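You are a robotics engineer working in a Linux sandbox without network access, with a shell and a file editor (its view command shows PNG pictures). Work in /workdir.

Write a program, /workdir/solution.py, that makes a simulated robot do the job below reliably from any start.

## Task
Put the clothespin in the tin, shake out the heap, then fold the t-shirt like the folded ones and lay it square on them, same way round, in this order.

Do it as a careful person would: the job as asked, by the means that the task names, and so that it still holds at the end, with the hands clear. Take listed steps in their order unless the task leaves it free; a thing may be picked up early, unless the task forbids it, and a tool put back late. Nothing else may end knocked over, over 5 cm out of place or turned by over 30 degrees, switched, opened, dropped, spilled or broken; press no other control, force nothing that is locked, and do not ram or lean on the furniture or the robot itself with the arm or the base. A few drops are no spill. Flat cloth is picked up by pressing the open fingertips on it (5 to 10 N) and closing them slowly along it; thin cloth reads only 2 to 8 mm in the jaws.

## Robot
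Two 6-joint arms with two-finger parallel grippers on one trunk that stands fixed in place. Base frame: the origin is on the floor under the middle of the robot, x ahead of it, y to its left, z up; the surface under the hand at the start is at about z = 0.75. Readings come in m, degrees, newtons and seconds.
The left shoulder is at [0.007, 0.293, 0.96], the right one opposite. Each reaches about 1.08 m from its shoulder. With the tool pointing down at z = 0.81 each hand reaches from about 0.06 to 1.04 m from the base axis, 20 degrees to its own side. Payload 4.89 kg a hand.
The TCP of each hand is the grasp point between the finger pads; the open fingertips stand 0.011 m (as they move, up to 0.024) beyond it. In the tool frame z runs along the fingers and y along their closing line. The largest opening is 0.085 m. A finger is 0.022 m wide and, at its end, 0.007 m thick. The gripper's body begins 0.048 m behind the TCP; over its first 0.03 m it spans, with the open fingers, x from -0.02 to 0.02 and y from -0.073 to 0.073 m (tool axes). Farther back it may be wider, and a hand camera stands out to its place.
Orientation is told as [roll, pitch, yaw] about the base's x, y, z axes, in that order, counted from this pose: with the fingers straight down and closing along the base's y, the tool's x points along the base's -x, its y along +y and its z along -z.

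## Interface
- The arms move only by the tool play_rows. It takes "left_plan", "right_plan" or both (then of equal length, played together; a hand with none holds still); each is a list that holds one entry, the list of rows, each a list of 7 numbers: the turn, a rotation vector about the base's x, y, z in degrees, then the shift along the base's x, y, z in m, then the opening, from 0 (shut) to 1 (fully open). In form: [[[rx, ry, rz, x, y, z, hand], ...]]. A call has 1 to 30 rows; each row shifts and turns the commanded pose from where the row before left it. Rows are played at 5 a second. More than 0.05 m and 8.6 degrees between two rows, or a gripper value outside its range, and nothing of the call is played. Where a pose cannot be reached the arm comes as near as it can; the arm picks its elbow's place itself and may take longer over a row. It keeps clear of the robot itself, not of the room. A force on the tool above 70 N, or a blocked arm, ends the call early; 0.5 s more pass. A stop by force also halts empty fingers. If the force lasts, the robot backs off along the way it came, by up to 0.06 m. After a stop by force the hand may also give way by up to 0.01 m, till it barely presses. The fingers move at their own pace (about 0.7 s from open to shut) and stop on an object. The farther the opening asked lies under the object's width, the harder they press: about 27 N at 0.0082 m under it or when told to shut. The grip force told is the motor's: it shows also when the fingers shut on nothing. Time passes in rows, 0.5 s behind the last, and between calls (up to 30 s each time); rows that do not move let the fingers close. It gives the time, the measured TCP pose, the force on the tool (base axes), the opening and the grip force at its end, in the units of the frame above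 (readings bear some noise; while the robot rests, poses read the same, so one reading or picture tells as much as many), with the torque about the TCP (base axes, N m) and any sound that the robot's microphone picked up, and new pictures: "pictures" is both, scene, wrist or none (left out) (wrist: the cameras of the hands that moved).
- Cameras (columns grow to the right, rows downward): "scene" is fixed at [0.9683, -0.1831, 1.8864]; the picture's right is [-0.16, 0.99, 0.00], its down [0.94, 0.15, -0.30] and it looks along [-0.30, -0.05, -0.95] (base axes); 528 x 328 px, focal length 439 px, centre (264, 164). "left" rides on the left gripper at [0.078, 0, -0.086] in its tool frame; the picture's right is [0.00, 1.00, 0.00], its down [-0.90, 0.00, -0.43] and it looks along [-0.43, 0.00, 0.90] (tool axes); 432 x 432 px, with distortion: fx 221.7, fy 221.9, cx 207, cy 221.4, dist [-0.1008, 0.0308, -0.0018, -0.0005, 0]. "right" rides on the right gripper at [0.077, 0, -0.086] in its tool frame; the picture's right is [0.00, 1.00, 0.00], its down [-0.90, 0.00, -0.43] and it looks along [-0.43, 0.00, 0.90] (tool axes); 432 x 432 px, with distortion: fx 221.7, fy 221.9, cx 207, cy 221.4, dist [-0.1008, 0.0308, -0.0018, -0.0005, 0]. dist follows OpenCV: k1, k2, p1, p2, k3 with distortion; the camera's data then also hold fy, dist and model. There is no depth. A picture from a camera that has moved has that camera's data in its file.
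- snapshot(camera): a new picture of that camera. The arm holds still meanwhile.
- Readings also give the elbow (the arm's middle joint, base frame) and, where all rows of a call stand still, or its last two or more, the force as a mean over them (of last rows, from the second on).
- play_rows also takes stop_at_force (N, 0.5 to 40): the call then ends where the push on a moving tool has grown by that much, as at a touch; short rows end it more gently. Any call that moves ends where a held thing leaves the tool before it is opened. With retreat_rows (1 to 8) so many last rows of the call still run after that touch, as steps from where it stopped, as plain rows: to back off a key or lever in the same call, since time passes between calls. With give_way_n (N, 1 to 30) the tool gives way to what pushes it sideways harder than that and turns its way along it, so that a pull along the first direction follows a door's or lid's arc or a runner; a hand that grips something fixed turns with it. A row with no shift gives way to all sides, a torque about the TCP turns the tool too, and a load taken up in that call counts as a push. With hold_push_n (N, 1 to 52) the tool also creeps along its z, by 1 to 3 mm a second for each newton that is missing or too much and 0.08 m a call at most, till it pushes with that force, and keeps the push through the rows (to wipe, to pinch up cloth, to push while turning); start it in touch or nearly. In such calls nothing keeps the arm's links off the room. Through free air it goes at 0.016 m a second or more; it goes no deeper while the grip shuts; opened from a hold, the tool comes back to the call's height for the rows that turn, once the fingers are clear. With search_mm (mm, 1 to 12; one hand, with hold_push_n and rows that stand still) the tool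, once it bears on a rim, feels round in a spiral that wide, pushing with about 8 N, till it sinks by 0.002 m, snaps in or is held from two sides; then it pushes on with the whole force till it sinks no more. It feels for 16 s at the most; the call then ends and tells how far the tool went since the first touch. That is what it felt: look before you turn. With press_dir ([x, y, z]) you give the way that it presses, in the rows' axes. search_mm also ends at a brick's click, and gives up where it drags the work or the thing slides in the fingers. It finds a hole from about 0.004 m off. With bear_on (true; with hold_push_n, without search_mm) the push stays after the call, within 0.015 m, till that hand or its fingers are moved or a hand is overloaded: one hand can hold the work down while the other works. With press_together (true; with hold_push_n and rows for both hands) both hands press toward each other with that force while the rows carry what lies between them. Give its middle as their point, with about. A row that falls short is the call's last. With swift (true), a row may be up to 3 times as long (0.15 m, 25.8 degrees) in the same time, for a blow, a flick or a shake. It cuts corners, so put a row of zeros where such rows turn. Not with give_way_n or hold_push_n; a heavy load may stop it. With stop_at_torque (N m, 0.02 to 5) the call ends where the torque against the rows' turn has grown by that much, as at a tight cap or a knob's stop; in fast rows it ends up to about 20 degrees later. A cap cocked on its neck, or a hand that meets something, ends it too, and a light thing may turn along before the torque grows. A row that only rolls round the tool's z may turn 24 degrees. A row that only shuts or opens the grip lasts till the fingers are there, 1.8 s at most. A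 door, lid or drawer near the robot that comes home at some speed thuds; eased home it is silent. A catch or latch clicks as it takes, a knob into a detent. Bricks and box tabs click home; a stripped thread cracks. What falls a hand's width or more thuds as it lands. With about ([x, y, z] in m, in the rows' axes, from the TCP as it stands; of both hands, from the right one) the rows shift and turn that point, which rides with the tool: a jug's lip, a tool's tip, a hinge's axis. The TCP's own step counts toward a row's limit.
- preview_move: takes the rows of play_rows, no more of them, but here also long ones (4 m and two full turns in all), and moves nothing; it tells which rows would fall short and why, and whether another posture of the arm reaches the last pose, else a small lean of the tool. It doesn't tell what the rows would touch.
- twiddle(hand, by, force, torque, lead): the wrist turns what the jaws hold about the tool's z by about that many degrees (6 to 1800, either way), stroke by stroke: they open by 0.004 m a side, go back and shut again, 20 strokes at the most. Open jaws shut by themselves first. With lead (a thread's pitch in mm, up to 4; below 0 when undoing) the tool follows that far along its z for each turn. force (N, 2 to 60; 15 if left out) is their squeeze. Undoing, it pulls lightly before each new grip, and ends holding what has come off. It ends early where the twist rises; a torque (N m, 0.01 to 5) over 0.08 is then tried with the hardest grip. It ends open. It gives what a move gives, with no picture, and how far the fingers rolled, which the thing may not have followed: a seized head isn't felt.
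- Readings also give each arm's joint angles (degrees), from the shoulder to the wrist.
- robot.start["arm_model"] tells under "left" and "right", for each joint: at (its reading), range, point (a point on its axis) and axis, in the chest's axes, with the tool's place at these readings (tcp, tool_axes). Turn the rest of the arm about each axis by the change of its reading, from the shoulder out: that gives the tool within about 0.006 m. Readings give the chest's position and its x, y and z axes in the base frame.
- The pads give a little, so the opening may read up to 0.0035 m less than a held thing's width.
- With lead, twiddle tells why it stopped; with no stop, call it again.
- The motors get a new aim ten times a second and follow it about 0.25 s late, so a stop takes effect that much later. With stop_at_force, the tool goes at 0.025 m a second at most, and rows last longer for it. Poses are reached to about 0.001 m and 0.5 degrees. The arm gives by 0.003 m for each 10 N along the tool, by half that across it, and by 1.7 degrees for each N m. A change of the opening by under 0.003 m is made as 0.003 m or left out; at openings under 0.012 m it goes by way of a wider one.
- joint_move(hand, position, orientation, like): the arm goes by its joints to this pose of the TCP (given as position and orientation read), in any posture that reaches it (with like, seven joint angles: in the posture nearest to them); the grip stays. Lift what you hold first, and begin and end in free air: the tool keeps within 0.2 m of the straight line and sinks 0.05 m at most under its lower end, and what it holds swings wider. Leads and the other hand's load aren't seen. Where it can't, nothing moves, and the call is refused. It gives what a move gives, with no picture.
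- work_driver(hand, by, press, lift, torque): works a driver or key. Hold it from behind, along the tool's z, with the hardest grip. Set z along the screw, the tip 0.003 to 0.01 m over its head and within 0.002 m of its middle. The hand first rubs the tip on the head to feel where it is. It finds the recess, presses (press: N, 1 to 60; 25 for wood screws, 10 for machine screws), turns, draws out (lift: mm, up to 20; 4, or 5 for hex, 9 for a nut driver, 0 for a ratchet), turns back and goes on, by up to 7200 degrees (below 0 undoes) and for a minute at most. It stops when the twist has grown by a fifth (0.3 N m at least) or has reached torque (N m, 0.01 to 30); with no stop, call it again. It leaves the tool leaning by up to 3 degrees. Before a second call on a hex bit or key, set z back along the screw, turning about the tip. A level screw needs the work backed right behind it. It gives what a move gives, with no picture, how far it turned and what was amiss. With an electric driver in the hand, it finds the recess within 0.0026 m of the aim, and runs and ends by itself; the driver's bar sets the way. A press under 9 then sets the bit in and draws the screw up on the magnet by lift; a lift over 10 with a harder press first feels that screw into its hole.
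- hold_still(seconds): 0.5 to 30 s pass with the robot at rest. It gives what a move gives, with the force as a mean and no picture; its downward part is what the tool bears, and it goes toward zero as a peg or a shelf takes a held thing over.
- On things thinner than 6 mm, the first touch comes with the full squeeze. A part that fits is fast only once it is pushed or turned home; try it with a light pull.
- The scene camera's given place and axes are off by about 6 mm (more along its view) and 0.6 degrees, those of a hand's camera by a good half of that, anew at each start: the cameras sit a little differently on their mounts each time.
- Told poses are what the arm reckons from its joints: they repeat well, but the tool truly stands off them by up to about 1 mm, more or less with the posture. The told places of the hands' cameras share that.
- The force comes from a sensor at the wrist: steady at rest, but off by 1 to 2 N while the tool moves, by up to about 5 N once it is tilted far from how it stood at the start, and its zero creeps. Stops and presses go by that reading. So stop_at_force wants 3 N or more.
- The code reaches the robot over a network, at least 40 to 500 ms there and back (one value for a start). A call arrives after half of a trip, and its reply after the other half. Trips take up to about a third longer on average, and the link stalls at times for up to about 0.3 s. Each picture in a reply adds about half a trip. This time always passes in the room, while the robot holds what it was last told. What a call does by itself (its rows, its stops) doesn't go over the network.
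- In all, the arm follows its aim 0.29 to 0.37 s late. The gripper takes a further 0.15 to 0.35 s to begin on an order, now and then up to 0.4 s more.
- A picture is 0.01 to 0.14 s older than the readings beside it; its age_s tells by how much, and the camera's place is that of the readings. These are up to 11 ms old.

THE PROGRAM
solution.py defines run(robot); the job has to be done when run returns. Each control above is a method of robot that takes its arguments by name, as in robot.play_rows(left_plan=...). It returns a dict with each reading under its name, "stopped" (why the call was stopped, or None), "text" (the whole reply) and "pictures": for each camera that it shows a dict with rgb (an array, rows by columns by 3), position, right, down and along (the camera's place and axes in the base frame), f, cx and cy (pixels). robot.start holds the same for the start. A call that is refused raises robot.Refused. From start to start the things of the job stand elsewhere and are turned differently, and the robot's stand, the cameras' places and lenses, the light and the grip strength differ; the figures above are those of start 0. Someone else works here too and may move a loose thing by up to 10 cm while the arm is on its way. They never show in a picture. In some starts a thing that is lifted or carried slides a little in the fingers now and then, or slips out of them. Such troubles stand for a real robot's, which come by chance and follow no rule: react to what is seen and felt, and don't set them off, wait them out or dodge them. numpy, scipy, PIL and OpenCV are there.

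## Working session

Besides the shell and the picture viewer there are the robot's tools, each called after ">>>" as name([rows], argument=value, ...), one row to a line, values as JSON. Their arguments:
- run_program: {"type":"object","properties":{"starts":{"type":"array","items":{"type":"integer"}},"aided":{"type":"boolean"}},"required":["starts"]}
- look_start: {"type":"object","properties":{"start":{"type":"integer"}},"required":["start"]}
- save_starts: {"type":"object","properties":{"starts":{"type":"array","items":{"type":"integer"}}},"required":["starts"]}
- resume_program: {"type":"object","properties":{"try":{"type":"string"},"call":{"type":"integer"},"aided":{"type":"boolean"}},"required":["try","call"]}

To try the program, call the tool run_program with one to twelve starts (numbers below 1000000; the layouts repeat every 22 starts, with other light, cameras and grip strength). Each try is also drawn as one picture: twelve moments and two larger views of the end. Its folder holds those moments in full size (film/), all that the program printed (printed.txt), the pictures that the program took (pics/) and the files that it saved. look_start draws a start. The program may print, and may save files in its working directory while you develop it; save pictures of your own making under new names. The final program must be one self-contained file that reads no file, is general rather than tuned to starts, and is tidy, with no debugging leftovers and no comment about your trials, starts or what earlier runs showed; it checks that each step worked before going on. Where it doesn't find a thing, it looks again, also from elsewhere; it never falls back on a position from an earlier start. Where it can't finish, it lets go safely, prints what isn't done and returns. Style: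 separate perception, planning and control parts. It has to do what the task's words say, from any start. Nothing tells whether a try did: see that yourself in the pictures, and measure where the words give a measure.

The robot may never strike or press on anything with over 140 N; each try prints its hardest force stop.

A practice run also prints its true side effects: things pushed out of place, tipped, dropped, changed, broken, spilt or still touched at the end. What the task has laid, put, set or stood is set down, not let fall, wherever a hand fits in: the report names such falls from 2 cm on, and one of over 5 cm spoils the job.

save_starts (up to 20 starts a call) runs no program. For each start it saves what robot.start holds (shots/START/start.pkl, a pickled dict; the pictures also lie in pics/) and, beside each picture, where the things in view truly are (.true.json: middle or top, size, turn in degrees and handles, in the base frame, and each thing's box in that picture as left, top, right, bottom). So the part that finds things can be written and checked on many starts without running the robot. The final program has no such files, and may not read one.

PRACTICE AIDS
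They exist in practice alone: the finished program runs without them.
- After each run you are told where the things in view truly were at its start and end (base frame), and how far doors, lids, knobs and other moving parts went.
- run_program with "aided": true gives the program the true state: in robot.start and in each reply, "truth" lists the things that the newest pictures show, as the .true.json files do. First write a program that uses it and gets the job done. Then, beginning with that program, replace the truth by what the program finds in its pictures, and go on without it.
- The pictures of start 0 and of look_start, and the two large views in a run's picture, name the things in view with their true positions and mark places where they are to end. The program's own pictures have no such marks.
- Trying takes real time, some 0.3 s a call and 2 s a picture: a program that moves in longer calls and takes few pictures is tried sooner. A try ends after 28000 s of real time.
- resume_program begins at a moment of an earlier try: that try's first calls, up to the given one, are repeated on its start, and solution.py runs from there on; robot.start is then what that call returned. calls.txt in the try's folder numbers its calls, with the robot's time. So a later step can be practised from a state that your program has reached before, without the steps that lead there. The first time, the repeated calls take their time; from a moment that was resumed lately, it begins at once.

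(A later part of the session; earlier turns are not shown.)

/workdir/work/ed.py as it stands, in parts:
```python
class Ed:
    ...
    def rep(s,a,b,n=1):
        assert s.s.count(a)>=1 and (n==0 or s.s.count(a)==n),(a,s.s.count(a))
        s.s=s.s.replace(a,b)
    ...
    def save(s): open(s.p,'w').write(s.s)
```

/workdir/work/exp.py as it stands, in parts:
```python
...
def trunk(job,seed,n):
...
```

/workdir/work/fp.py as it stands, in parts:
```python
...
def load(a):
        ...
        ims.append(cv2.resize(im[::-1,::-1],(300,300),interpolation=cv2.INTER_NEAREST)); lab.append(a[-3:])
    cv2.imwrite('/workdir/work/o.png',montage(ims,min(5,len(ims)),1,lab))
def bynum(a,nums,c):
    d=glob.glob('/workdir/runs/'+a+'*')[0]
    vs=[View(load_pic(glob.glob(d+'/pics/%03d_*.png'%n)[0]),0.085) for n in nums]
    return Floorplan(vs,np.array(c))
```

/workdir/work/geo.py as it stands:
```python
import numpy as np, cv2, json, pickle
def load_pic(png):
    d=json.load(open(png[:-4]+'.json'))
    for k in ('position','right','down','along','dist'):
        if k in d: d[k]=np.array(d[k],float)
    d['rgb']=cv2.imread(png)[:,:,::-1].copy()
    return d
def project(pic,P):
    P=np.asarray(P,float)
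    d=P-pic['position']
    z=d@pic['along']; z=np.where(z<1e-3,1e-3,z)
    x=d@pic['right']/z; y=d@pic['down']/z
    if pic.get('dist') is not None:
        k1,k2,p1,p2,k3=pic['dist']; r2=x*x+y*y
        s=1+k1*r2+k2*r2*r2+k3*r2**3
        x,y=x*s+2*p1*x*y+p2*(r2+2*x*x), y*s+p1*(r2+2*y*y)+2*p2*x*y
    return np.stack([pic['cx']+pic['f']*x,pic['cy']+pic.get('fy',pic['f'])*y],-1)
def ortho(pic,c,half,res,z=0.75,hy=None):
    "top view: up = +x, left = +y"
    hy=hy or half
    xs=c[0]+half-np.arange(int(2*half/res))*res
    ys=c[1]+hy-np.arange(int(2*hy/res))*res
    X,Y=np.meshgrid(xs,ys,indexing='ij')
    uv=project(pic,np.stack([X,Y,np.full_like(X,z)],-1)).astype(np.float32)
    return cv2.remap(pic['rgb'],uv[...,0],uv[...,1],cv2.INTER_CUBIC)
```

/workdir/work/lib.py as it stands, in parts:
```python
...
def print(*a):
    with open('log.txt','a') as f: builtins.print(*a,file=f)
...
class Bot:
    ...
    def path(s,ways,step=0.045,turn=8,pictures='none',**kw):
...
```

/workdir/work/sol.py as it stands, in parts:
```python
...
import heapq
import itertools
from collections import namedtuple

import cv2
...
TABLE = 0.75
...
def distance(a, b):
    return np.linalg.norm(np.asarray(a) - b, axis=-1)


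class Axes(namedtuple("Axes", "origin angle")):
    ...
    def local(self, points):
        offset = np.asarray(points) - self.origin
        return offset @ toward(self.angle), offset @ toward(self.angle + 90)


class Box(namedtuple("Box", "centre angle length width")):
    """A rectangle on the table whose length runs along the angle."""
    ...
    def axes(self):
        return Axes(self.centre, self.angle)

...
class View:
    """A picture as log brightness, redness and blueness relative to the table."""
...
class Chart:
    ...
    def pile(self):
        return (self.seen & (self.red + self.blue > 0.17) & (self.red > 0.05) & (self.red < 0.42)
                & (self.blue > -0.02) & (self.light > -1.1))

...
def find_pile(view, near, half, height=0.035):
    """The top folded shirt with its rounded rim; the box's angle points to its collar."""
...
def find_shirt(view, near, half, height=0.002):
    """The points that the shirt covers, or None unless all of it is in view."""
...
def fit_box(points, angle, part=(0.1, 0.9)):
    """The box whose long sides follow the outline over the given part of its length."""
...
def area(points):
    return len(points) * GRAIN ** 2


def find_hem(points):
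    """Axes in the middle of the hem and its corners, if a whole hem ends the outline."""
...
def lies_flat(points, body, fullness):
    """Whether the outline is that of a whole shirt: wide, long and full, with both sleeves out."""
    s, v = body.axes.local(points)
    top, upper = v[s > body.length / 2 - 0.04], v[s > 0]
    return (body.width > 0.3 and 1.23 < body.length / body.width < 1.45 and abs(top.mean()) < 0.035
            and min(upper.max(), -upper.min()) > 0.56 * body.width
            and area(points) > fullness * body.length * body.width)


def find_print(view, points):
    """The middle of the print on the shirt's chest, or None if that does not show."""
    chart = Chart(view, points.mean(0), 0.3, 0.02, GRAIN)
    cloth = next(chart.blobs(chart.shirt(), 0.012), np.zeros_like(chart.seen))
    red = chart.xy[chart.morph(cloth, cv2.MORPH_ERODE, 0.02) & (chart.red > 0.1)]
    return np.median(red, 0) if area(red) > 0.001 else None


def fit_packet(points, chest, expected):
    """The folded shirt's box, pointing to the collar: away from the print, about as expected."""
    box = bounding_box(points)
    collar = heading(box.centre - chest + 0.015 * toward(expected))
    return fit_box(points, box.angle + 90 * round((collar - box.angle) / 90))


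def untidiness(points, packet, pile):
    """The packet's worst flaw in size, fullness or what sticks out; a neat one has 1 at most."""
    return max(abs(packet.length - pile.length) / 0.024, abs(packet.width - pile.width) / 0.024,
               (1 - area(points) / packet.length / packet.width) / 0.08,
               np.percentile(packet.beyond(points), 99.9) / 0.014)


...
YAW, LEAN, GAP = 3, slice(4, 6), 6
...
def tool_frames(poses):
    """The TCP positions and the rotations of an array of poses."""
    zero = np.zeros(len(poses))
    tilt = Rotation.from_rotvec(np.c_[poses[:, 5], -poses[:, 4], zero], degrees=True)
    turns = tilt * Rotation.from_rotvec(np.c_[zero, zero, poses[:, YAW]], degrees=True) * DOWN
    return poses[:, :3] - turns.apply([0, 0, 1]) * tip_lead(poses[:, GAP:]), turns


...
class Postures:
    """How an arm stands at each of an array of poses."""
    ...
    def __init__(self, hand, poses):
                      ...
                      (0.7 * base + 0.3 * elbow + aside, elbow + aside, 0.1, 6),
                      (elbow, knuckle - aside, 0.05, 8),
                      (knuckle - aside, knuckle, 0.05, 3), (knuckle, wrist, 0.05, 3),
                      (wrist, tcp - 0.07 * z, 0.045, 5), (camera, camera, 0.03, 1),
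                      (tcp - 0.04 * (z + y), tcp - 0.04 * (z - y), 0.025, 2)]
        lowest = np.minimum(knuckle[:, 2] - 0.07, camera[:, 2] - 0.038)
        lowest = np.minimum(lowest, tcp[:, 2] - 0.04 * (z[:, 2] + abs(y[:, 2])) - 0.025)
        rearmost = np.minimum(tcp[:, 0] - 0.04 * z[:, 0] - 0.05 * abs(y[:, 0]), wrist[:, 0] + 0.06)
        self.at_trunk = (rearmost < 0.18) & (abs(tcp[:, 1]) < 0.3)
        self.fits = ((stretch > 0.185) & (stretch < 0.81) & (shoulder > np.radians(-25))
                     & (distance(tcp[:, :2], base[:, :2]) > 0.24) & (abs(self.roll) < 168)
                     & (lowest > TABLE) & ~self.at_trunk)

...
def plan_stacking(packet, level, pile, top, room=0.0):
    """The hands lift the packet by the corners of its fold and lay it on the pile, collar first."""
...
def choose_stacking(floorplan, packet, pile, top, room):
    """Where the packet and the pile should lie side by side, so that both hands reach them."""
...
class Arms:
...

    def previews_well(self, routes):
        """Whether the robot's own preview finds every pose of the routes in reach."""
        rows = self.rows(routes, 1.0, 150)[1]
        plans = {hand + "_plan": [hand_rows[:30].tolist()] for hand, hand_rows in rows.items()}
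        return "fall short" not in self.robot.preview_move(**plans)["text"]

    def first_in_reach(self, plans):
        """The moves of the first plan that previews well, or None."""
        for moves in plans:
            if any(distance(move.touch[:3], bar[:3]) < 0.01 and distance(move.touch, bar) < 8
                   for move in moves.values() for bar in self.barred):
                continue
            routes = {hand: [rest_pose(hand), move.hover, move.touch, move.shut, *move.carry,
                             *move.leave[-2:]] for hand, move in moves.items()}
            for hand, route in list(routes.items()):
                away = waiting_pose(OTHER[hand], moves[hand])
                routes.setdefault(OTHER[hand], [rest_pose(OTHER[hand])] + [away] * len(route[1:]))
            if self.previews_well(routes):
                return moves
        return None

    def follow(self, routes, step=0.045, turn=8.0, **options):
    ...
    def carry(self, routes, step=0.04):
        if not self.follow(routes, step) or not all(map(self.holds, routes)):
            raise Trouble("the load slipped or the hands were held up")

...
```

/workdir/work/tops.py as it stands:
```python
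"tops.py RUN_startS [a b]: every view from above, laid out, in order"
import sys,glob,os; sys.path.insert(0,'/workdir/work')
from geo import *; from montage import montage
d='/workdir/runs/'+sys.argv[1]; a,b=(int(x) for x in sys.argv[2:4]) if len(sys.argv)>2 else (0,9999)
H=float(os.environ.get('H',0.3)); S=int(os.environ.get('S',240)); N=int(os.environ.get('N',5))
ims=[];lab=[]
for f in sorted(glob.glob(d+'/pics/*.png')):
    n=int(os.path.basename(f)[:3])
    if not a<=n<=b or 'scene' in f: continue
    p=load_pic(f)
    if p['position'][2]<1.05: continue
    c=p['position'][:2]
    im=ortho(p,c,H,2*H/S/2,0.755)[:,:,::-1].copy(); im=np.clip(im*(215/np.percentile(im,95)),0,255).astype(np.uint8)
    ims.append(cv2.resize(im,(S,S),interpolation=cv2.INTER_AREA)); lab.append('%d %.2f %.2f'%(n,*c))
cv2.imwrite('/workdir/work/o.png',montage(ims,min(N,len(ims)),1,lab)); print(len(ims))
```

```bash
cd /workdir; cat > work/trunkfit.py <<'E'
import sys,pickle,re,collections; sys.path.insert(0,'/workdir/work')
from sol import *
np.set_printoptions(suppress=True,precision=3,linewidth=200)
D=sum((pickle.load(open('/workdir/runs/066_start%d/trunk.pkl'%s,'rb')) for s in (3,25)),[])
C=collections.Counter(); R=[]
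for hand,p,n,t in D:
    m=re.search(r'\(row (\d+): ([^;]*); short by ([\d.]+) m and ([\d.]+)',t)
    why='ok' if 'every row' in t else (m.group(2) if m else t[:80])
    P=Postures(hand,p[None]); C[why,bool(P.fits[0]), bool(m) and int(m.group(1))==n]+=1
    if why=='ok' or ('body' in why and int(m.group(1))==n): R.append((hand,p,0 if why=='ok' else float(m.group(3))+1e-4,P))
if __name__=='__main__':
  for k,v in C.most_common(): print(v,k)
  for hand,p,s,P in R:
    if s and P.fits[0]:
        L=P.limbs; print(hand[0],p,'short %.3f'%s,'knuckle',L[6][0][0],'wrist',L[6][1][0],'fore',L[5][0][0],'elbow',L[4][0][0])
E
python3 work/trunkfit.py | head -70
```

```text
803 ('ok', True, False)
249 ('ok', False, False)
129 ('the arm would meet the other arm', True, True)
86 ("the arm would meet the robot's body", False, True)
62 ('the arm would meet the other arm', False, True)
35 ('joint 3 at its end (1 is at the shoulder)', True, False)
21 ("the arm would meet the robot's body", True, True)
7 ('joint 3 at its end (1 is at the shoulder)', False, False)
7 ('joint 6 at its end (1 is at the shoulder)', False, False)
1 ('joint 6 at its end (1 is at the shoulder)', True, False)
r [  0.162   0.197   0.77  -13.234 -39.495  -4.948   0.   ] short 0.008 knuckle [0.282 0.146 1.022] wrist [0.331 0.218 0.974] fore [0.393 0.07  1.022] elbow [ 0.223 -0.181  1.271]
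r [  0.274  -0.223   0.752 -17.488  25.425 -27.305   0.04 ] short 0.012 knuckle [ 0.098 -0.18   0.969] wrist [ 0.165 -0.106  0.962] fore [ 0.197 -0.27   0.969] elbow [ 0.162 -0.308  1.357]
l [ 0.297 -0.083  0.752 39.405 41.205 -1.61   0.04 ] short 0.011 knuckle [0.087 0.01  0.916] wrist [ 0.123 -0.077  0.951] fore [0.211 0.061 0.916] elbow [0.164 0.172 1.289]
r [  0.248   0.135   0.752 108.77   21.685  -9.388   0.04 ] short 0.012 knuckle [0.114 0.085 0.996] wrist [0.151 0.177 0.994] fore [0.239 0.036 0.996] elbow [ 0.151 -0.189  1.305]
r [  0.171  -0.101   0.77  -32.346 -43.267   9.769   0.04 ] short 0.011 knuckle [ 0.28  -0.174  1.02 ] wrist [ 0.351 -0.142  0.959] fore [ 0.335 -0.296  1.02 ] elbow [ 0.169 -0.371  1.368]
l [  0.254   0.17    0.752 -70.156  28.918  13.198   0.04 ] short 0.017 knuckle [0.067 0.191 0.963] wrist [0.127 0.112 0.977] fore [0.173 0.272 0.963] elbow [0.157 0.294 1.354]
r [ 0.24   0.256  0.752 43.033 23.354 35.721  0.04 ] short 0.036 knuckle [0.113 0.038 0.879] wrist [0.142 0.106 0.946] fore [ 0.236 -0.015  0.879] elbow [ 0.184 -0.134  1.249]
l [   0.17    -0.059    0.77  -183.628  -20.621   24.247    0.04 ] short 0.007 knuckle [ 0.216 -0.092  1.047] wrist [ 0.26  -0.165  0.995] fore [ 0.33  -0.022  1.047] elbow [0.181 0.221 1.316]
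l [   0.191    0.216    0.752 -122.281  -27.634   -3.24     0.   ] short 0.011 knuckle [0.227 0.249 1.032] wrist [0.314 0.231 0.987] fore [0.254 0.38  1.032] elbow [0.085 0.415 1.384]
r [  0.173   0.19    0.77  -25.158 -33.882  13.9     0.   ] short 0.015 knuckle [0.259 0.053 1.003] wrist [0.32  0.13  0.984] fore [ 0.365 -0.03   1.003] elbow [ 0.212 -0.226  1.306]
r [  0.198   0.11    0.752 -41.22  -14.586 -10.226   0.04 ] short 0.003 knuckle [0.213 0.076 1.032] wrist [0.264 0.157 1.004] fore [0.327 0.004 1.032] elbow [ 0.183 -0.224  1.317]
r [  0.163  -0.166   0.77  173.424 -26.694 -21.966   0.04 ] short 0.007 knuckle [ 0.215 -0.123  1.044] wrist [ 0.279 -0.071  0.988] fore [ 0.299 -0.227  1.044] elbow [ 0.134 -0.36   1.374]
r [  0.19   -0.199   0.752  74.846 -35.113   7.572   0.   ] short 0.009 knuckle [ 0.261 -0.247  1.023] wrist [ 0.342 -0.232  0.967] fore [ 0.285 -0.379  1.023] elbow [ 0.125 -0.408  1.38 ]
l [  0.254  -0.309   0.752 -40.704  16.103 -39.777   0.   ] short 0.017 knuckle [ 0.154 -0.076  0.879] wrist [ 0.186 -0.141  0.947] fore [ 0.274 -0.017  0.879] elbow [0.202 0.13  1.236]
r [  0.245   0.021   0.752  58.314  14.27  -16.199   0.   ] short 0.005 knuckle [0.134 0.007 1.013] wrist [0.18  0.095 0.999] fore [ 0.252 -0.055  1.013] elbow [ 0.15  -0.249  1.338]
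l [  0.267  -0.064   0.752  -2.468  26.546 -19.777   0.   ] short 0.004 knuckle [0.105 0.095 0.923] wrist [0.151 0.023 0.975] fore [0.219 0.166 0.923] elbow [0.187 0.217 1.311]
l [  0.248  -0.022   0.752 102.355  13.237   5.299   0.04 ] short 0.004 knuckle [0.135 0.039 1.004] wrist [ 0.187 -0.046  1.008] fore [0.25  0.109 1.004] elbow [0.151 0.271 1.347]
l [  0.24   -0.126   0.752  79.822   9.278 -10.695   0.   ] short 0.005 knuckle [0.148 0.007 0.986] wrist [ 0.197 -0.077  1.01 ] fore [0.263 0.075 0.986] elbow [0.167 0.238 1.329]
l [  0.28   -0.113   0.752  27.891  36.121 -18.582   0.   ] short 0.010 knuckle [0.09  0.041 0.898] wrist [ 0.126 -0.034  0.954] fore [0.212 0.098 0.898] elbow [0.178 0.169 1.282]
l [  0.181  -0.033   0.752 -22.655 -21.066  10.077   0.04 ] short 0.008 knuckle [ 0.219 -0.005  1.031] wrist [ 0.276 -0.079  0.995] fore [0.325 0.077 1.031] elbow [0.177 0.268 1.339]
l [  0.263  -0.057   0.752 -58.431  28.233 -20.466   0.04 ] short 0.003 knuckle [0.096 0.103 0.915] wrist [0.14  0.032 0.969] fore [0.211 0.173 0.915] elbow [0.189 0.208 1.305]
```

```bash
cd /workdir; cat > work/trunkfit2.py <<'E'
from trunkfit import *
from scipy.optimize import differential_evolution
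F=[]
for hand,p,s,P in R:
    tcp,t=tool_frames(p[None]); x,y,z=t.as_matrix()[0].T; L=P.limbs
    F.append(np.r_[s,tcp[0],x,y,z,L[6][0][0],L[6][1][0],P.fits[0],p[GAP]])
F=np.array(F); s=F[:,0]; tcp,x,y,z,kn,wr=(F[:,1+3*i:4+3*i] for i in range(6)); fits=F[:,-2]>0
bad=s>0
print(len(F),bad.sum())
def model(q):
    a,b,c,d,e,f,g,h,w=q
    g1=tcp[:,0]-a*z[:,0]-b*abs(y[:,0])-c+w*np.maximum(abs(tcp[:,1])-0.2,0)
    g2=np.hypot(kn[:,0]+e,np.maximum(abs(kn[:,1])-f,0))-e-d
    g3=wr[:,0]-g+h*np.maximum(abs(wr[:,1])-0.15,0)
    return np.minimum(np.minimum(g1,g2),g3)
def loss(q):
    m=model(q); return (np.where(bad,4*np.clip(m/0.004+1,0,3),np.clip(-m/0.004+0.3,0,1))).sum()
r=differential_evolution(loss,[(-0.05,0.1),(0,0.08),(0.12,0.22),(0.05,0.2),(0,0.3),(0,0.3),(0.05,0.2),(0,1),(0,1)],seed=1,maxiter=300,tol=1e-4)
m=model(r.x); print(r.x,r.fun,'missed',(bad&(m>0)).sum(),'false',(~bad&(m<0)).sum(),'old missed',(bad&fits).sum(),'old false',(~bad&~fits).sum())
print(np.c_[s,m,tcp,kn][bad&(m>0)])
import matplotlib; matplotlib.use('Agg'); import matplotlib.pyplot as plt
fig,ax=plt.subplots(1,2,figsize=(12,5))
rear=tcp[:,0]-0.04*z[:,0]-0.05*abs(y[:,0])
k=rear>0.2; ax[0].scatter(abs(kn[k,1]),kn[k,0],c=np.where(bad[k],'r','g'),s=8); ax[0].set_title('knuckle')
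k=kn[:,0]>0.17; ax[1].scatter(rear[k],tcp[k,2]+0.03*abs(tcp[k,1])/0.3,c=np.where(bad[k],'r','g'),s=8); ax[1].set_title('rear vs z')
plt.savefig('/workdir/work/o.png',dpi=80)
E
cd work; python3 trunkfit2.py
```

```text
1159 107
[0.014 0.04  0.184 0.147 0.007 0.    0.131 0.873 0.101] 297.9658604046974 missed 5 false 252 old missed 21 old false 249
[[ 0.018  0.002  0.228  0.197  0.775  0.125  0.094  0.992]
 [ 0.012  0.034  0.265 -0.213  0.77   0.098 -0.18   0.969]
 [ 0.01   0.004  0.21   0.127  0.773  0.135  0.137  1.024]
 [ 0.017  0.024  0.248 -0.294  0.769  0.154 -0.076  0.879]
 [ 0.005  0.001  0.236 -0.121  0.775  0.148  0.007  0.986]]Traceback (most recent call last):
  File "/workdir/work/trunkfit2.py", line 21, in <module>
    import matplotlib; matplotlib.use('Agg'); import matplotlib.pyplot as plt
    ^^^^^^^^^^^^^^^^^
ModuleNotFoundError: No module named 'matplotlib'
```

```bash
cd /workdir/work; cat > trunkfit3.py <<'E'
from trunkfit import *
F=[]
for hand,p,s,P in R:
    tcp,t=tool_frames(p[None]); x,y,z=t.as_matrix()[0].T; L=P.limbs
    F.append(np.r_[s,tcp[0],x,y,z,L[6][0][0],L[6][1][0],P.fits[0],p[GAP]])
F=np.array(F); s=F[:,0]; tcp,x,y,z,kn,wr=(F[:,1+3*i:4+3*i] for i in range(6)); fits=F[:,-2]>0; bad=s>0
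rear=tcp[:,0]-0.04*z[:,0]-0.05*abs(y[:,0])
def tab(k,a,ab,b,bb):
    print('      ',*['%6.3f'%v for v in bb[:-1]])
    for i in range(len(ab)-1):
        print('%6.3f'%ab[i],*['%2d/%-3d'%((bad&m).sum(),m.sum()) for j in range(len(bb)-1) for m in [k&(a>=ab[i])&(a<ab[i+1])&(b>=bb[j])&(b<bb[j+1])]])
print('rear vs tcp z'); tab(kn[:,0]>0.17,rear,np.arange(0.14,0.23,0.01),tcp[:,2],[0.74,0.785,0.81,0.86,0.95,1.1])
print('tcp x vs tcp z'); tab(kn[:,0]>0.17,tcp[:,0],np.arange(0.14,0.23,0.01),tcp[:,2],[0.74,0.785,0.81,0.86,0.95,1.1])
print('rear vs |y| low'); tab((kn[:,0]>0.17)&(tcp[:,2]<0.81),rear,np.arange(0.14,0.23,0.01),abs(tcp[:,1]),np.arange(0,0.36,0.05))
print('knuckle x vs |y|'); tab(rear>0.195,kn[:,0],np.arange(0.02,0.2,0.02),abs(kn[:,1]),np.arange(0,0.36,0.05))
print('knuckle x vs z'); tab((rear>0.195)&(abs(kn[:,1])<0.2),kn[:,0],np.arange(0.02,0.2,0.02),kn[:,2],np.arange(0.85,1.3,0.05))
E
python3 trunkfit3.py
```

```text
rear vs tcp z
        0.740  0.785  0.810  0.860  0.950
 0.140  0/0    0/0    0/0    0/0    0/0  
 0.150  3/3    4/4    0/1    0/4    0/7  
 0.160  6/6    3/5    0/4    0/15   0/6  
 0.170  6/11   8/11   0/16   0/9    0/7  
 0.180  4/10   3/9    0/11   0/11   0/10 
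 0.190  0/12   2/20   0/16   0/18   0/14 
 0.200  0/23   0/12   0/12   0/12   0/18 
 0.210  0/17   0/21   0/10   0/16   0/14 
tcp x vs tcp z
        0.740  0.785  0.810  0.860  0.950
 0.140  0/0    0/0    0/0    0/0    0/0  
 0.150  0/0    0/0    0/0    0/0    0/0  
 0.160  2/2    1/2    0/2    0/4    0/2  
 0.170  5/5    6/7    0/4    0/5    0/1  
 0.180  3/5    5/10   0/5    0/12   0/10 
 0.190  5/9    4/6    0/10   0/8    0/4  
 0.200  4/9    4/10   0/12   0/12   0/10 
 0.210  0/10   0/12   0/9    0/12   0/8  
rear vs |y| low
        0.000  0.050  0.100  0.150  0.200  0.250  0.300
 0.140  0/0    0/0    0/0    0/0    0/0    0/0    0/0  
 0.150  3/3    0/0    2/2    1/1    1/1    0/0    0/0  
 0.160  0/0    2/4    0/0    3/3    3/3    1/1    0/0  
 0.170  1/4    4/4    0/3    7/8    0/1    2/2    0/0  
 0.180  1/3    1/3    1/2    2/7    2/4    0/0    0/0  
 0.190  0/9    0/6    1/4    1/9    0/3    0/1    0/0  
 0.200  0/8    0/9    0/7    0/7    0/2    0/2    0/0  
 0.210  0/9    0/10   0/10   0/2    0/6    0/1    0/0  
knuckle x vs |y|
        0.000  0.050  0.100  0.150  0.200  0.250  0.300
 0.020  0/0    0/0    0/0    0/0    0/0    0/0    0/0  
 0.040  0/0    0/0    0/0    0/1    0/0    0/0    0/0  
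 0.060  0/3    0/5    0/2    1/3    1/1    0/0    0/0  
 0.080  2/7    0/5    1/6    1/1    0/0    0/0    0/0  
 0.100  0/5    1/4    0/6    0/7    0/0    0/0    0/0  
 0.120  0/6    0/4    0/10   0/13   0/3    0/0    0/0  
 0.140  0/9    1/14   0/13   0/17   0/9    0/2    0/0  
 0.160  0/16   0/25   0/20   0/13   0/8    0/0    0/0  
knuckle x vs z
        0.850  0.900  0.950  1.000  1.050  1.100  1.150  1.200
 0.020  0/0    0/0    0/0    0/0    0/0    0/0    0/0    0/0  
 0.040  0/0    0/0    0/1    0/0    0/0    0/0    0/0    0/0  
 0.060  0/0    1/2    0/1    0/6    0/2    0/0    0/1    0/1  
 0.080  1/2    1/2    2/8    0/3    0/1    0/1    0/1    0/1  
 0.100  0/1    1/3    0/2    0/6    0/3    0/3    0/2    0/2  
 0.120  0/0    0/0    0/2    0/14   0/5    0/9    0/1    0/2  
 0.140  1/1    0/2    0/6    0/16   0/7    0/9    0/0    0/6  
 0.160  0/2    0/0    0/5    0/23   0/13   0/11   0/2    0/8  
```

```bash
cd /workdir; grep -h "fall short" runs/0[3-6]*/log.txt | sed 's/.*preview w[0-9.]* //' | sed 's/; another posture of the arm reaches the last pose//g' | cut -c1-260 | sort | uniq -c | sort -rn | awk 'NR%2==0' | head -36
```

```text
     10 right hand would fall short: row 15 (row 15: the arm would meet the other arm; short by 0.016 m and 0.0 degrees)
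      7 left hand would fall short: row 3 (row 3: the arm would meet the other arm; short by 0.05 m and 10.0 degrees) | right hand would fall short: row 3, 5 (row 3: the arm would meet the other arm; short by 0.171 m and 12.0 degrees)
      7 left hand would fall short: row 3 (row 3: the arm would meet the other arm; short by 0.044 m and 11.0 degrees) | right hand would fall short: row 3, 5 (row 3: the arm would meet the other arm; short by 0.171 m and 12.0 degrees)
      5 right hand would fall short: row 10 (row 10: the arm would meet the other arm; short by 0.007 m and 0.0 degrees; no clear posture reaches the last pose from here; it does with the tool turned by [-11.0, 9.0, -5.0] degrees about the base axes)
      4 left hand would fall short: row 11 (row 11: the arm would meet the other arm; short by 0.024 m and 0.0 degrees)
      3 right hand would fall short: row 10 (row 10: the arm would meet the other arm; short by 0.007 m and 0.0 degrees; no clear posture reaches the last pose from here; it does with the tool turned by [-9.0, 12.0, -4.0] degrees about the base axes)
      2 left hand would fall short: row 3 (row 3: the arm would meet the other arm; short by 0.044 m and 11.0 degrees) | right hand would fall short: row 3, 5, 6 (row 3: the arm would meet the other arm; short by 0.171 m and 12.0 degrees)
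      2 left hand would fall short: row 16 (row 16: the arm would meet the other arm; short by 0.043 m and 1.0 degrees) | right hand would fall short: row 16 (row 16: the arm would meet the other arm; short by 0.064 m and 0.0 degrees)
      2 left hand would fall short: row 16 (row 16: the arm would meet the other arm; short by 0.041 m and 1.0 degrees) | right hand would fall short: row 16 (row 16: the arm would meet the other arm; short by 0.064 m and 0.0 degrees)
      2 left hand would fall short: row 15 (row 15: the arm would meet the other arm; short by 0.004 m and 0.0 degrees) | right hand would fall short: row 15 (row 15: the arm would meet the other arm; short by 0.016 m and 0.0 degrees)
      1 right hand would fall short: row 3, 4, 5, 6, 7, 8 (row 3: the arm would meet the other arm; short by 0.303 m and 30.0 degrees)
      1 right hand would fall short: row 3, 4, 5, 6, 7 (row 3: the arm would meet the other arm; short by 0.274 m and 32.0 degrees)
      1 right hand would fall short: row 3, 4, 5, 6, 7 (row 3: the arm would meet the other arm; short by 0.243 m and 33.0 degrees)
      1 right hand would fall short: row 18 (row 18: the arm would meet the other arm; short by 0.01 m and 1.0 degrees)
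      1 right hand would fall short: row 10 (row 10: the arm would meet the other arm; short by 0.006 m and 0.0 degrees; no clear posture reaches the last pose from here; it does with the tool turned by [-11.0, 9.0, -5.0] degrees about the base axes)
      1 left hand would fall short: row 5, 10 (row 5: the arm would meet the other arm; short by 0.043 m and 0.0 degrees) | right hand would fall short: row 5, 10 (row 5: the arm would meet the other arm; short by 0.046 m and 3.0 degrees)
      1 left hand would fall short: row 4, 5, 10, 11 (row 4: the arm would meet the other arm; short by 0.035 m and 0.0 degrees) | right hand would fall short: row 4, 10, 11 (row 4: the arm would meet the other arm; short by 0.06 m and 0.0 degrees)
      1 left hand would fall short: row 3 (row 3: the arm would meet the other arm; short by 0.146 m and 0.0 degrees) | right hand would fall short: row 3 (row 3: the arm would meet the other arm; short by 0.308 m and 26.0 degrees)
      1 left hand would fall short: row 3 (row 3: the arm would meet the other arm; short by 0.125 m and 0.0 degrees) | right hand would fall short: row 3 (row 3: the arm would meet the other arm; short by 0.295 m and 26.0 degrees)
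      1 left hand would fall short: row 3 (row 3: the arm would meet the other arm; short by 0.118 m and 0.0 degrees) | right hand would fall short: row 3 (row 3: the arm would meet the other arm; short by 0.24 m and 15.0 degrees)
      1 left hand would fall short: row 3 (row 3: the arm would meet the other arm; short by 0.067 m and 22.0 degrees)
      1 left hand would fall short: row 3 (row 3: the arm would meet the other arm; short by 0.05 m and 11.0 degrees) | right hand would fall short: row 3 (row 3: the arm would meet the other arm; short by 0.141 m and 9.0 degrees)
      1 left hand would fall short: row 3 (row 3: the arm would meet the other arm; short by 0.045 m and 13.0 degrees) | right hand would fall short: row 3, 5, 6 (row 3: the arm would meet the other arm; short by 0.171 m and 12.0 degrees)
      1 left hand would fall short: row 2 (row 2: the arm would meet the other arm; short by 0.081 m and 2.0 degrees) | right hand would fall short: row 2, 4 (row 2: the arm would meet the other arm; short by 0.079 m and 2.0 degrees)
      1 left hand would fall short: row 16 (row 16: the arm would meet the other arm; short by 0.049 m and 1.0 degrees) | right hand would fall short: row 16 (row 16: the arm would meet the other arm; short by 0.064 m and 0.0 degrees)
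      1 left hand would fall short: row 12, 13 (row 12: the arm would meet the other arm; short by 0.045 m and 2.0 degrees) | right hand would fall short: row 11, 12, 13 (row 11: the arm would meet the other arm; short by 0.009 m and 1.0 degrees)
      1 left hand would fall short: row 12, 13 (row 12: the arm would meet the other arm; short by 0.024 m and 1.0 degrees) | right hand would fall short: row 12 (row 12: the arm would meet the other arm; short by 0.019 m and 2.0 degrees)
      1 left hand would fall short: row 12, 13 (row 12: the arm would meet the other arm; short by 0.013 m and 1.0 degrees) | right hand would fall short: row 12 (row 12: the arm would meet the other arm; short by 0.019 m and 2.0 degrees)
      1 left hand would fall short: row 11, 12 (row 11: the arm would meet the other arm; short by 0.034 m and 1.0 degrees) | right hand would fall short: row 11 (row 11: the arm would meet the other arm; short by 0.015 m and 2.0 degrees)
      1 left hand would fall short: row 10 (row 10: the arm would meet the other arm; short by 0.011 m and 0.0 degrees) | right hand would fall short: row 6, 10 (row 6: the arm would meet the other arm; short by 0.152 m and 15.0 degrees)
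```

```bash
cd /workdir; cat > work/t311.py <<'E'
import sys,glob,time; sys.path.insert(0,'/workdir/work')
import fp; from sol import *; from geo import *
np.set_printoptions(suppress=True,precision=3,linewidth=200)
f=fp.bynum('064_start311',(41,50,54,57,61),(0.34,0.0))
def V(n):
    p=load_pic(glob.glob('/workdir/runs/064_start311/pics/%03d_*.png'%n)[0]); return View(p,0.085),p['position'][:2]
for n in (129,335,505):
    v,c=V(n); pts=find_shirt(v,c,0.42); hem=find_hem(pts)[0]; body=fit_box(pts,hem.angle,(0.08,0.52)); s,w=body.axes.local(pts)
    print(n,body,area(pts),area(pts)/body.length/body.width,w.max()/body.width,-w.min()/body.width)
for a,b in ((549,552),(569,572)):
    v,c=V(a); pts=find_shirt(v,c,0.42,0.018); packet=fit_packet(pts,find_print(v,pts),10)
    v,c=V(b); pile=find_pile(v,c,0.42); print(packet,pile,untidiness(pts,packet,pile))
    print('direct',len(list(plan_stacking(packet,0,pile,0.04))),'self',len(list(plan_stacking(pile,0.04,pile,0.04))))
    for room in (0.008,0.0):
        try: print(room,choose_stacking(f,packet,pile,0.04,room))
        except Trouble as e: print(room,e)
E
python3 work/t311.py
```

```text
129 Box(centre=array([ 0.468, -0.033]), angle=np.float64(14.03815188826298), length=np.float64(0.4289239254624256), width=np.float64(0.3226961823206743)) 0.144297 1.0425171367518447 0.6487909853740775 0.6589783789131741
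335 Box(centre=array([ 0.461, -0.054]), angle=np.float64(6.385088184626591), length=np.float64(0.4306973570308824), width=np.float64(0.3110840998975294)) 0.136314 1.0173969729470551 0.6739481676688889 0.7147094537483154
505 Box(centre=array([ 0.459, -0.061]), angle=np.float64(211.18559080253448), length=np.float64(0.4137478188732917), width=np.float64(0.30305189257664084)) 0.126873 1.0118508277187286 0.577657668983148 0.7630980632921799
Box(centre=array([0.611, 0.011]), angle=np.float64(31.73858760716453), length=np.float64(0.2258352143917809), width=np.float64(0.20193330697892262)) Box(centre=array([ 0.349, -0.379]), angle=np.float64(9.566553106861846), length=np.float64(0.23112344988295846), width=np.float64(0.1930536811613095)) 0.6983135069463547
direct 0 self 0
0.008 (Box(centre=array([0.5  , 0.096]), angle=np.float64(9.566553106861846), length=np.float64(0.2258352143917809), width=np.float64(0.20193330697892262)), Box(centre=array([ 0.349, -0.179]), angle=np.float64(9.566553106861846), length=np.float64(0.23112344988295846), width=np.float64(0.1930536811613095)))
0.0 (Box(centre=array([0.5  , 0.096]), angle=np.float64(9.566553106861846), length=np.float64(0.2258352143917809), width=np.float64(0.20193330697892262)), Box(centre=array([ 0.349, -0.179]), angle=np.float64(9.566553106861846), length=np.float64(0.23112344988295846), width=np.float64(0.1930536811613095)))
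Box(centre=array([0.496, 0.093]), angle=np.float64(11.060916302339203), length=np.float64(0.22907760278471656), width=np.float64(0.20237879705013187)) Box(centre=array([ 0.337, -0.191]), angle=np.float64(14.11242127417816), length=np.float64(0.2308286527968602), width=np.float64(0.19353814586569879)) 0.678758726324857
direct 0 self 0
0.008 there is no place where both hands reach the shirt and the pile
0.0 there is no place where both hands reach the shirt and the pile
```

```bash
cd /workdir; cat > work/t311b.py <<'E'
import sys,glob,time; sys.path.insert(0,'/workdir/work')
import sol; from sol import *
np.set_printoptions(suppress=True,precision=3,linewidth=200)
def n(pile,turn=0,room=0.008):
    P=list(itertools.islice(plan_stacking(pile,0.04,pile._replace(angle=pile.angle+turn),0.04,room),12))
    return '%3.0f'%min(max(distance(m.carry[:,LEAN],0).max() for m in p.values()) for p in P) if P else '  .'
for ang in (8,14,20):
  print('angle',ang,' y:',np.arange(-0.28,0.1,0.04))
  for x in (0.325,0.337,0.35,0.36,0.38):
    print(x,*[n(Box(np.array([x,y]),ang,0.231,0.193)) for y in np.arange(-0.28,0.1,0.04)])
E
python3 work/t311b.py
```

```text
angle 8  y: [-0.28 -0.24 -0.2  -0.16 -0.12 -0.08 -0.04  0.    0.04  0.08]
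0.325   .   .   .   .   .   .   .   .   .   .
0.337   .   .   .  34  34  34  34   .   .   .
0.35   .   .  30  24  24  24  25  25  25  25
0.36   .   .  26  26  24  25  25  25  25  25
0.38   .  27  26  24  24  25  25  25  25  25
angle 14  y: [-0.28 -0.24 -0.2  -0.16 -0.12 -0.08 -0.04  0.    0.04  0.08]
0.325   .   .   .   .   .   .   .   .   .   .
0.337   .   .   .   .   .   .   .   .   .   .
0.35   .   .  30  27  19  18  18  22  24  24
0.36   .   .  27  25  24  24  25  25  25  25
0.38  19  26  26  24  25  25  25  25  25  25
angle 20  y: [-0.28 -0.24 -0.2  -0.16 -0.12 -0.08 -0.04  0.    0.04  0.08]
0.325   .   .   .   .   .   .   .   .   .   .
0.337   .   .   .   .   .   .   .   .   .   .
0.35   .   .  28  20  27  10  15  24  24  24
0.36   .  19  24  22  24  24  25  25  25  25
0.38   .  19  24  24  25  25  25  25  25  25
```

```bash
cd /workdir; cat > work/flatstat.py <<'E'
import sys,glob,os; sys.path.insert(0,'/workdir/work')
from sol import *; from geo import *; from montage import montage
import pickle; out=[]
for d in sorted(sum((glob.glob('/workdir/runs/%s_*'%a) for a in sys.argv[1:]),[])):
    last=None
    for f in sorted(glob.glob(d+'/pics/*.png')):
        if 'scene' in f or '/000_' in f: continue
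        p=load_pic(f)
        if p['position'][2]<1.2: continue
        v=View(p,0.085); c=p['position'][:2]; pts=find_shirt(v,c,0.42)
        if pts is None or area(pts)<0.112: continue
        h=find_hem(pts)
        if not h or find_print(v,pts) is not None: continue
        body=fit_box(pts,h[0].angle,(0.08,0.52)); s,w=body.axes.local(pts)
        key=(round(area(pts),2))
        if last is not None and distance(last.centre,body.centre)<0.008: continue
        last=body
        up=w[s>0]; top=w[s>body.length/2-0.04]
        out.append((d.split('/')[-1],os.path.basename(f),body,area(pts)/body.length/body.width,up.max()/body.width,-up.min()/body.width,top.mean(),np.ptp(top),lies_flat(pts,body,0.99),pts))
pickle.dump(out,open('/workdir/work/flat.pkl','wb'))
for o in sorted(out,key=lambda o:min(o[4:6])):
    if min(o[4:6])>0.5: print(o[0],o[1][:3],'%.3f x %.3f ang %4.0f full %.3f sl %.2f %.2f top %.3f %.3f'%(o[2].length,o[2].width,o[2].angle,*o[3:8]),o[8])
E
python3 work/flatstat.py 052 053 054 063 064
```

```text
054_start306 300 0.395 x 0.299 ang  290 full 1.033 sl 0.82 0.52 top -0.000 0.301 False
054_start307 275 0.365 x 0.364 ang  364 full 0.890 sl 0.61 0.54 top -0.068 0.132 False
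054_start307 294 0.359 x 0.379 ang  367 full 0.902 sl 0.58 0.54 top -0.088 0.128 False
054_start264 274 0.417 x 0.287 ang   25 full 0.995 sl 0.55 0.60 top -0.008 0.246 False
064_start318 095 0.418 x 0.318 ang   10 full 1.004 sl 0.57 0.61 top 0.002 0.301 True
054_start264 313 0.391 x 0.309 ang   28 full 1.010 sl 0.57 0.63 top -0.012 0.329 True
054_start297 096 0.418 x 0.320 ang    9 full 1.026 sl 0.58 0.64 top 0.008 0.334 True
063_start308 098 0.419 x 0.319 ang   10 full 1.017 sl 0.58 0.64 top 0.003 0.311 True
063_start326 117 0.416 x 0.321 ang  360 full 1.025 sl 0.61 0.58 top 0.001 0.309 True
054_start306 126 0.394 x 0.328 ang  160 full 0.935 sl 0.88 0.58 top 0.118 0.185 False
054_start307 312 0.425 x 0.336 ang   60 full 0.863 sl 0.80 0.59 top 0.083 0.159 False
063_start310 097 0.422 x 0.321 ang    7 full 1.023 sl 0.64 0.59 top 0.001 0.296 True
063_start309 104 0.419 x 0.320 ang   23 full 1.014 sl 0.59 0.61 top 0.003 0.304 True
063_start329 095 0.412 x 0.317 ang  354 full 1.000 sl 0.59 0.60 top 0.001 0.281 True
054_start273 116 0.411 x 0.319 ang   26 full 1.024 sl 0.60 0.69 top 0.016 0.287 True
063_start313 099 0.425 x 0.323 ang    5 full 1.034 sl 0.63 0.60 top 0.001 0.319 True
054_start306 114 0.411 x 0.318 ang   21 full 1.043 sl 0.60 0.71 top 0.014 0.306 True
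053_start273 114 0.414 x 0.321 ang   15 full 1.021 sl 0.61 0.67 top 0.009 0.301 True
064_start317 112 0.414 x 0.319 ang   26 full 1.036 sl 0.61 0.71 top 0.012 0.306 True
053_start270 094 0.423 x 0.321 ang    6 full 1.026 sl 0.61 0.63 top 0.005 0.304 True
053_start264 093 0.424 x 0.322 ang   19 full 1.023 sl 0.61 0.64 top 0.005 0.313 True
053_start267 150 0.413 x 0.317 ang   10 full 1.032 sl 0.61 0.65 top 0.005 0.301 True
063_start325 118 0.419 x 0.323 ang   20 full 1.023 sl 0.62 0.61 top 0.006 0.309 True
064_start321 122 0.423 x 0.323 ang    5 full 1.016 sl 0.63 0.61 top 0.004 0.301 True
053_start277 096 0.427 x 0.319 ang    3 full 1.024 sl 0.61 0.63 top 0.006 0.306 True
054_start267 127 0.414 x 0.319 ang    8 full 1.036 sl 0.65 0.61 top -0.002 0.303 True
063_start328 111 0.415 x 0.320 ang   20 full 1.029 sl 0.61 0.65 top 0.010 0.301 True
053_start266 112 0.430 x 0.323 ang    4 full 1.034 sl 0.62 0.64 top 0.004 0.322 True
064_start319 114 0.410 x 0.323 ang   10 full 1.043 sl 0.62 0.65 top 0.011 0.332 True
064_start322 096 0.423 x 0.321 ang   11 full 1.025 sl 0.62 0.65 top 0.001 0.299 True
064_start314 114 0.424 x 0.320 ang   10 full 1.034 sl 0.62 0.66 top 0.003 0.310 True
064_start320 097 0.414 x 0.315 ang   -0 full 1.046 sl 0.62 0.62 top 0.003 0.315 True
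053_start265 130 0.426 x 0.322 ang   30 full 1.025 sl 0.62 0.64 top 0.005 0.296 True
064_start316 096 0.419 x 0.320 ang   11 full 1.037 sl 0.63 0.67 top 0.007 0.315 True
054_start264 094 0.420 x 0.322 ang   20 full 1.030 sl 0.63 0.64 top 0.006 0.313 True
054_start307 096 0.415 x 0.314 ang  361 full 1.045 sl 0.63 0.67 top 0.008 0.306 True
064_start315 096 0.417 x 0.324 ang   10 full 1.036 sl 0.64 0.64 top 0.006 0.308 True
064_start323 096 0.418 x 0.318 ang  355 full 1.043 sl 0.64 0.64 top 0.006 0.313 True
053_start278 094 0.423 x 0.320 ang    5 full 1.049 sl 0.64 0.65 top 0.006 0.316 True
064_start311 126 0.430 x 0.322 ang   14 full 1.040 sl 0.65 0.66 top -0.004 0.300 True
054_start307 329 0.402 x 0.315 ang  181 full 1.058 sl 0.68 0.66 top -0.004 0.351 True
064_start311 332 0.430 x 0.311 ang    6 full 1.015 sl 0.67 0.70 top 0.019 0.263 True
064_start312 120 0.438 x 0.316 ang  173 full 1.056 sl 0.70 0.76 top -0.005 0.275 True
```

```bash
cd /workdir; S=240 N=5 H=0.33 python3 work/tops.py 064_start312 30 116; awk '{printf "%s:%s ",$1,substr($4,1,4)}' runs/064_start312/calls.txt | cut -d' ' -f55-110; ls -d runs/*start{4,26,48,224,290,312} 2>/dev/null
```

```text
10
55:play 56:play 57:prev 58:play 59:snap 60:prev 61:play 62:snap 63:prev 64:prev 65:play 66:snap 67:snap 68:play 69:play 70:play 71:play 72:play 73:play 74:play 75:play 76:prev 77:play 78:snap 79:prev 80:prev 81:play 82:snap 83:snap 84:play 85:play 86:play 87:play 88:play 89:play 90:play 91:play 92:prev 93:play 94:snap 95:prev 96:play 97:snap 98:prev 99:play 100:snap 101:prev 102:play 103:snap 104:prev 105:prev 106:play 107:snap 108:snap 109:play 110:play
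runs/012_start4
runs/048_start224
runs/050_start224
runs/051_start224
runs/054_start290
runs/064_start312
```

View /workdir/work/o.png

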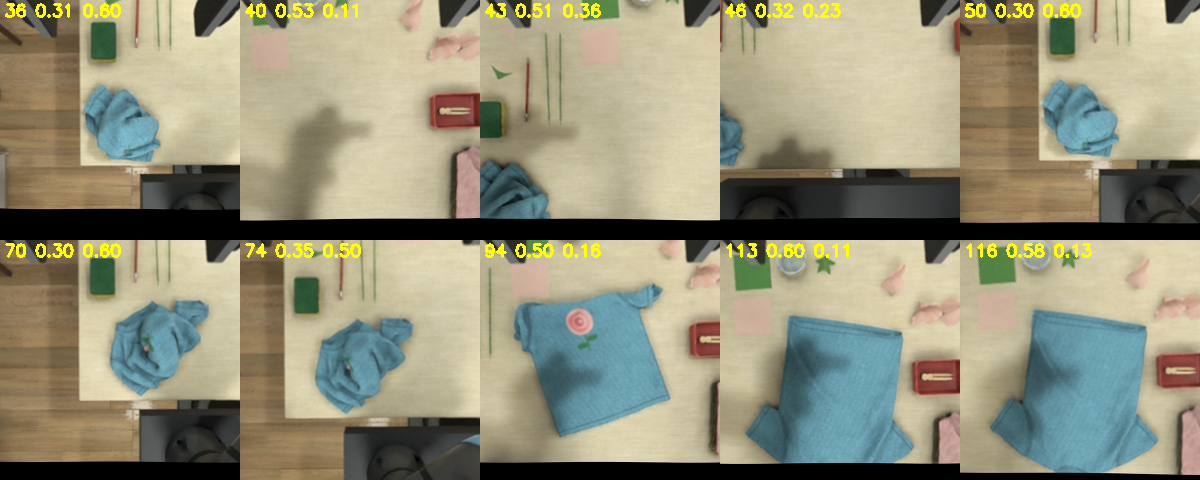

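```bash
cd /workdir; cp work/sol.py work/sol_v10.py; cat work/ed.py; python3 - <<'E'
import sys; sys.path.insert(0,'/workdir/work')
from ed import Ed
e=Ed()
e.rep("import itertools\n","import itertools\nimport re\n")
e.rep("""        self.at_trunk = (rearmost < 0.18) & (abs(tcp[:, 1]) < 0.3)
""","""        front = np.where(tcp[:, 2] < TABLE + 0.055, 0.18, 0.16)    # the trunk's foot juts out
        self.at_trunk = (rearmost < front) & (abs(tcp[:, 1]) < 0.3)
""")
e.rep("""    \"\"\"Whether the outline is that of a whole shirt: wide, long and full, with both sleeves out.\"\"\"
    s, v = body.axes.local(points)
    top, upper = v[s > body.length / 2 - 0.04], v[s > 0]
    return (body.width > 0.3 and 1.23 < body.length / body.width < 1.45 and abs(top.mean()) < 0.035
            and min(upper.max(), -upper.min()) > 0.56 * body.width
""","""    \"\"\"Whether the outline is that of a whole shirt: wide, long and full, with even sleeves.\"\"\"
    s, v = body.axes.local(points)
    top, sleeves = v[s > body.length / 2 - 0.04], np.array([v[s > 0].max(), -v[s > 0].min()])
    return (body.width > 0.3 and 1.23 < body.length / body.width < 1.45 and abs(top.mean()) < 0.035
            and sleeves.min() > 0.56 * body.width and np.ptp(sleeves) < 0.15 * body.width
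""")
e.rep('''    def previews_well(self, routes):
        """Whether the robot's own preview finds every pose of the routes in reach."""
        rows = self.rows(routes, 1.0, 150)[1]
        plans = {hand + "_plan": [hand_rows[:30].tolist()] for hand, hand_rows in rows.items()}
        return "fall short" not in self.robot.preview_move(**plans)["text"]

    def first_in_reach(self, plans):
        """The moves of the first plan that previews well, or None."""
        for moves in plans:
''','''    def shortfall(self, routes):
        """About how far the robot's own preview finds the routes out of reach, over all poses."""
        rows = self.rows(routes, 1.0, 150)[1]
        plans = {hand + "_plan": [hand_rows[:30].tolist()] for hand, hand_rows in rows.items()}
        text = self.robot.preview_move(**plans)["text"]
        misses = re.findall(r"short: row ([\\d, ]+).*?short by ([\\d.]+) m and ([\\d.]+)", text)
        if len(misses) < text.count("fall short"):
            return np.inf
        return sum(len(numbers.split(",")) * max(float(shift), float(turn) / 500, 0.001)
                   for numbers, shift, turn in misses)

    def first_in_reach(self, plans):
        """The moves of the first plan in reach, else of one that misses by little, else None."""
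        least, nearest = 0.013, None
        for moves in plans:
''')
e.rep('''            if self.previews_well(routes):
                return moves
        return None
''','''            shortfall = self.shortfall(routes)
            if not shortfall:
                return moves
            if shortfall < least:
                least, nearest = shortfall, moves
        return nearest
''')
e.rep("if self.previews_well(routes):","if not self.shortfall(routes):")
e.save()
E
python3 - <<'E'
import re,glob
n=0
for f in glob.glob('/workdir/runs/0[3-6]*/log.txt'):
    for l in open(f):
        if 'fall short' in l:
            t=l.replace(' | ','\n'); m=re.findall(r"short: row ([\d, ]+).*?short by ([\d.]+) m and ([\d.]+)", t); n+=1
            if len(m)!=t.count('fall short'): print(l[:300])
print(n,m)
E
```

```text
class Ed:
    def __init__(s,p='/workdir/work/sol.py'): s.p=p; s.s=open(p).read()
    def rep(s,a,b,n=1):
        assert s.s.count(a)>=1 and (n==0 or s.s.count(a)==n),(a,s.s.count(a))
        s.s=s.s.replace(a,b)
    def between(s,a,b,new):
        assert s.s.count(a)==1,(a,s.s.count(a))
        i=s.s.index(a); j=s.s.index(b,i) if b else len(s.s); s.s=s.s[:i]+new+s.s[j:]
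    def save(s): open(s.p,'w').write(s.s)
136 [('15 ', '0.004', '0.0'), ('15 ', '0.016', '0.0')]
```

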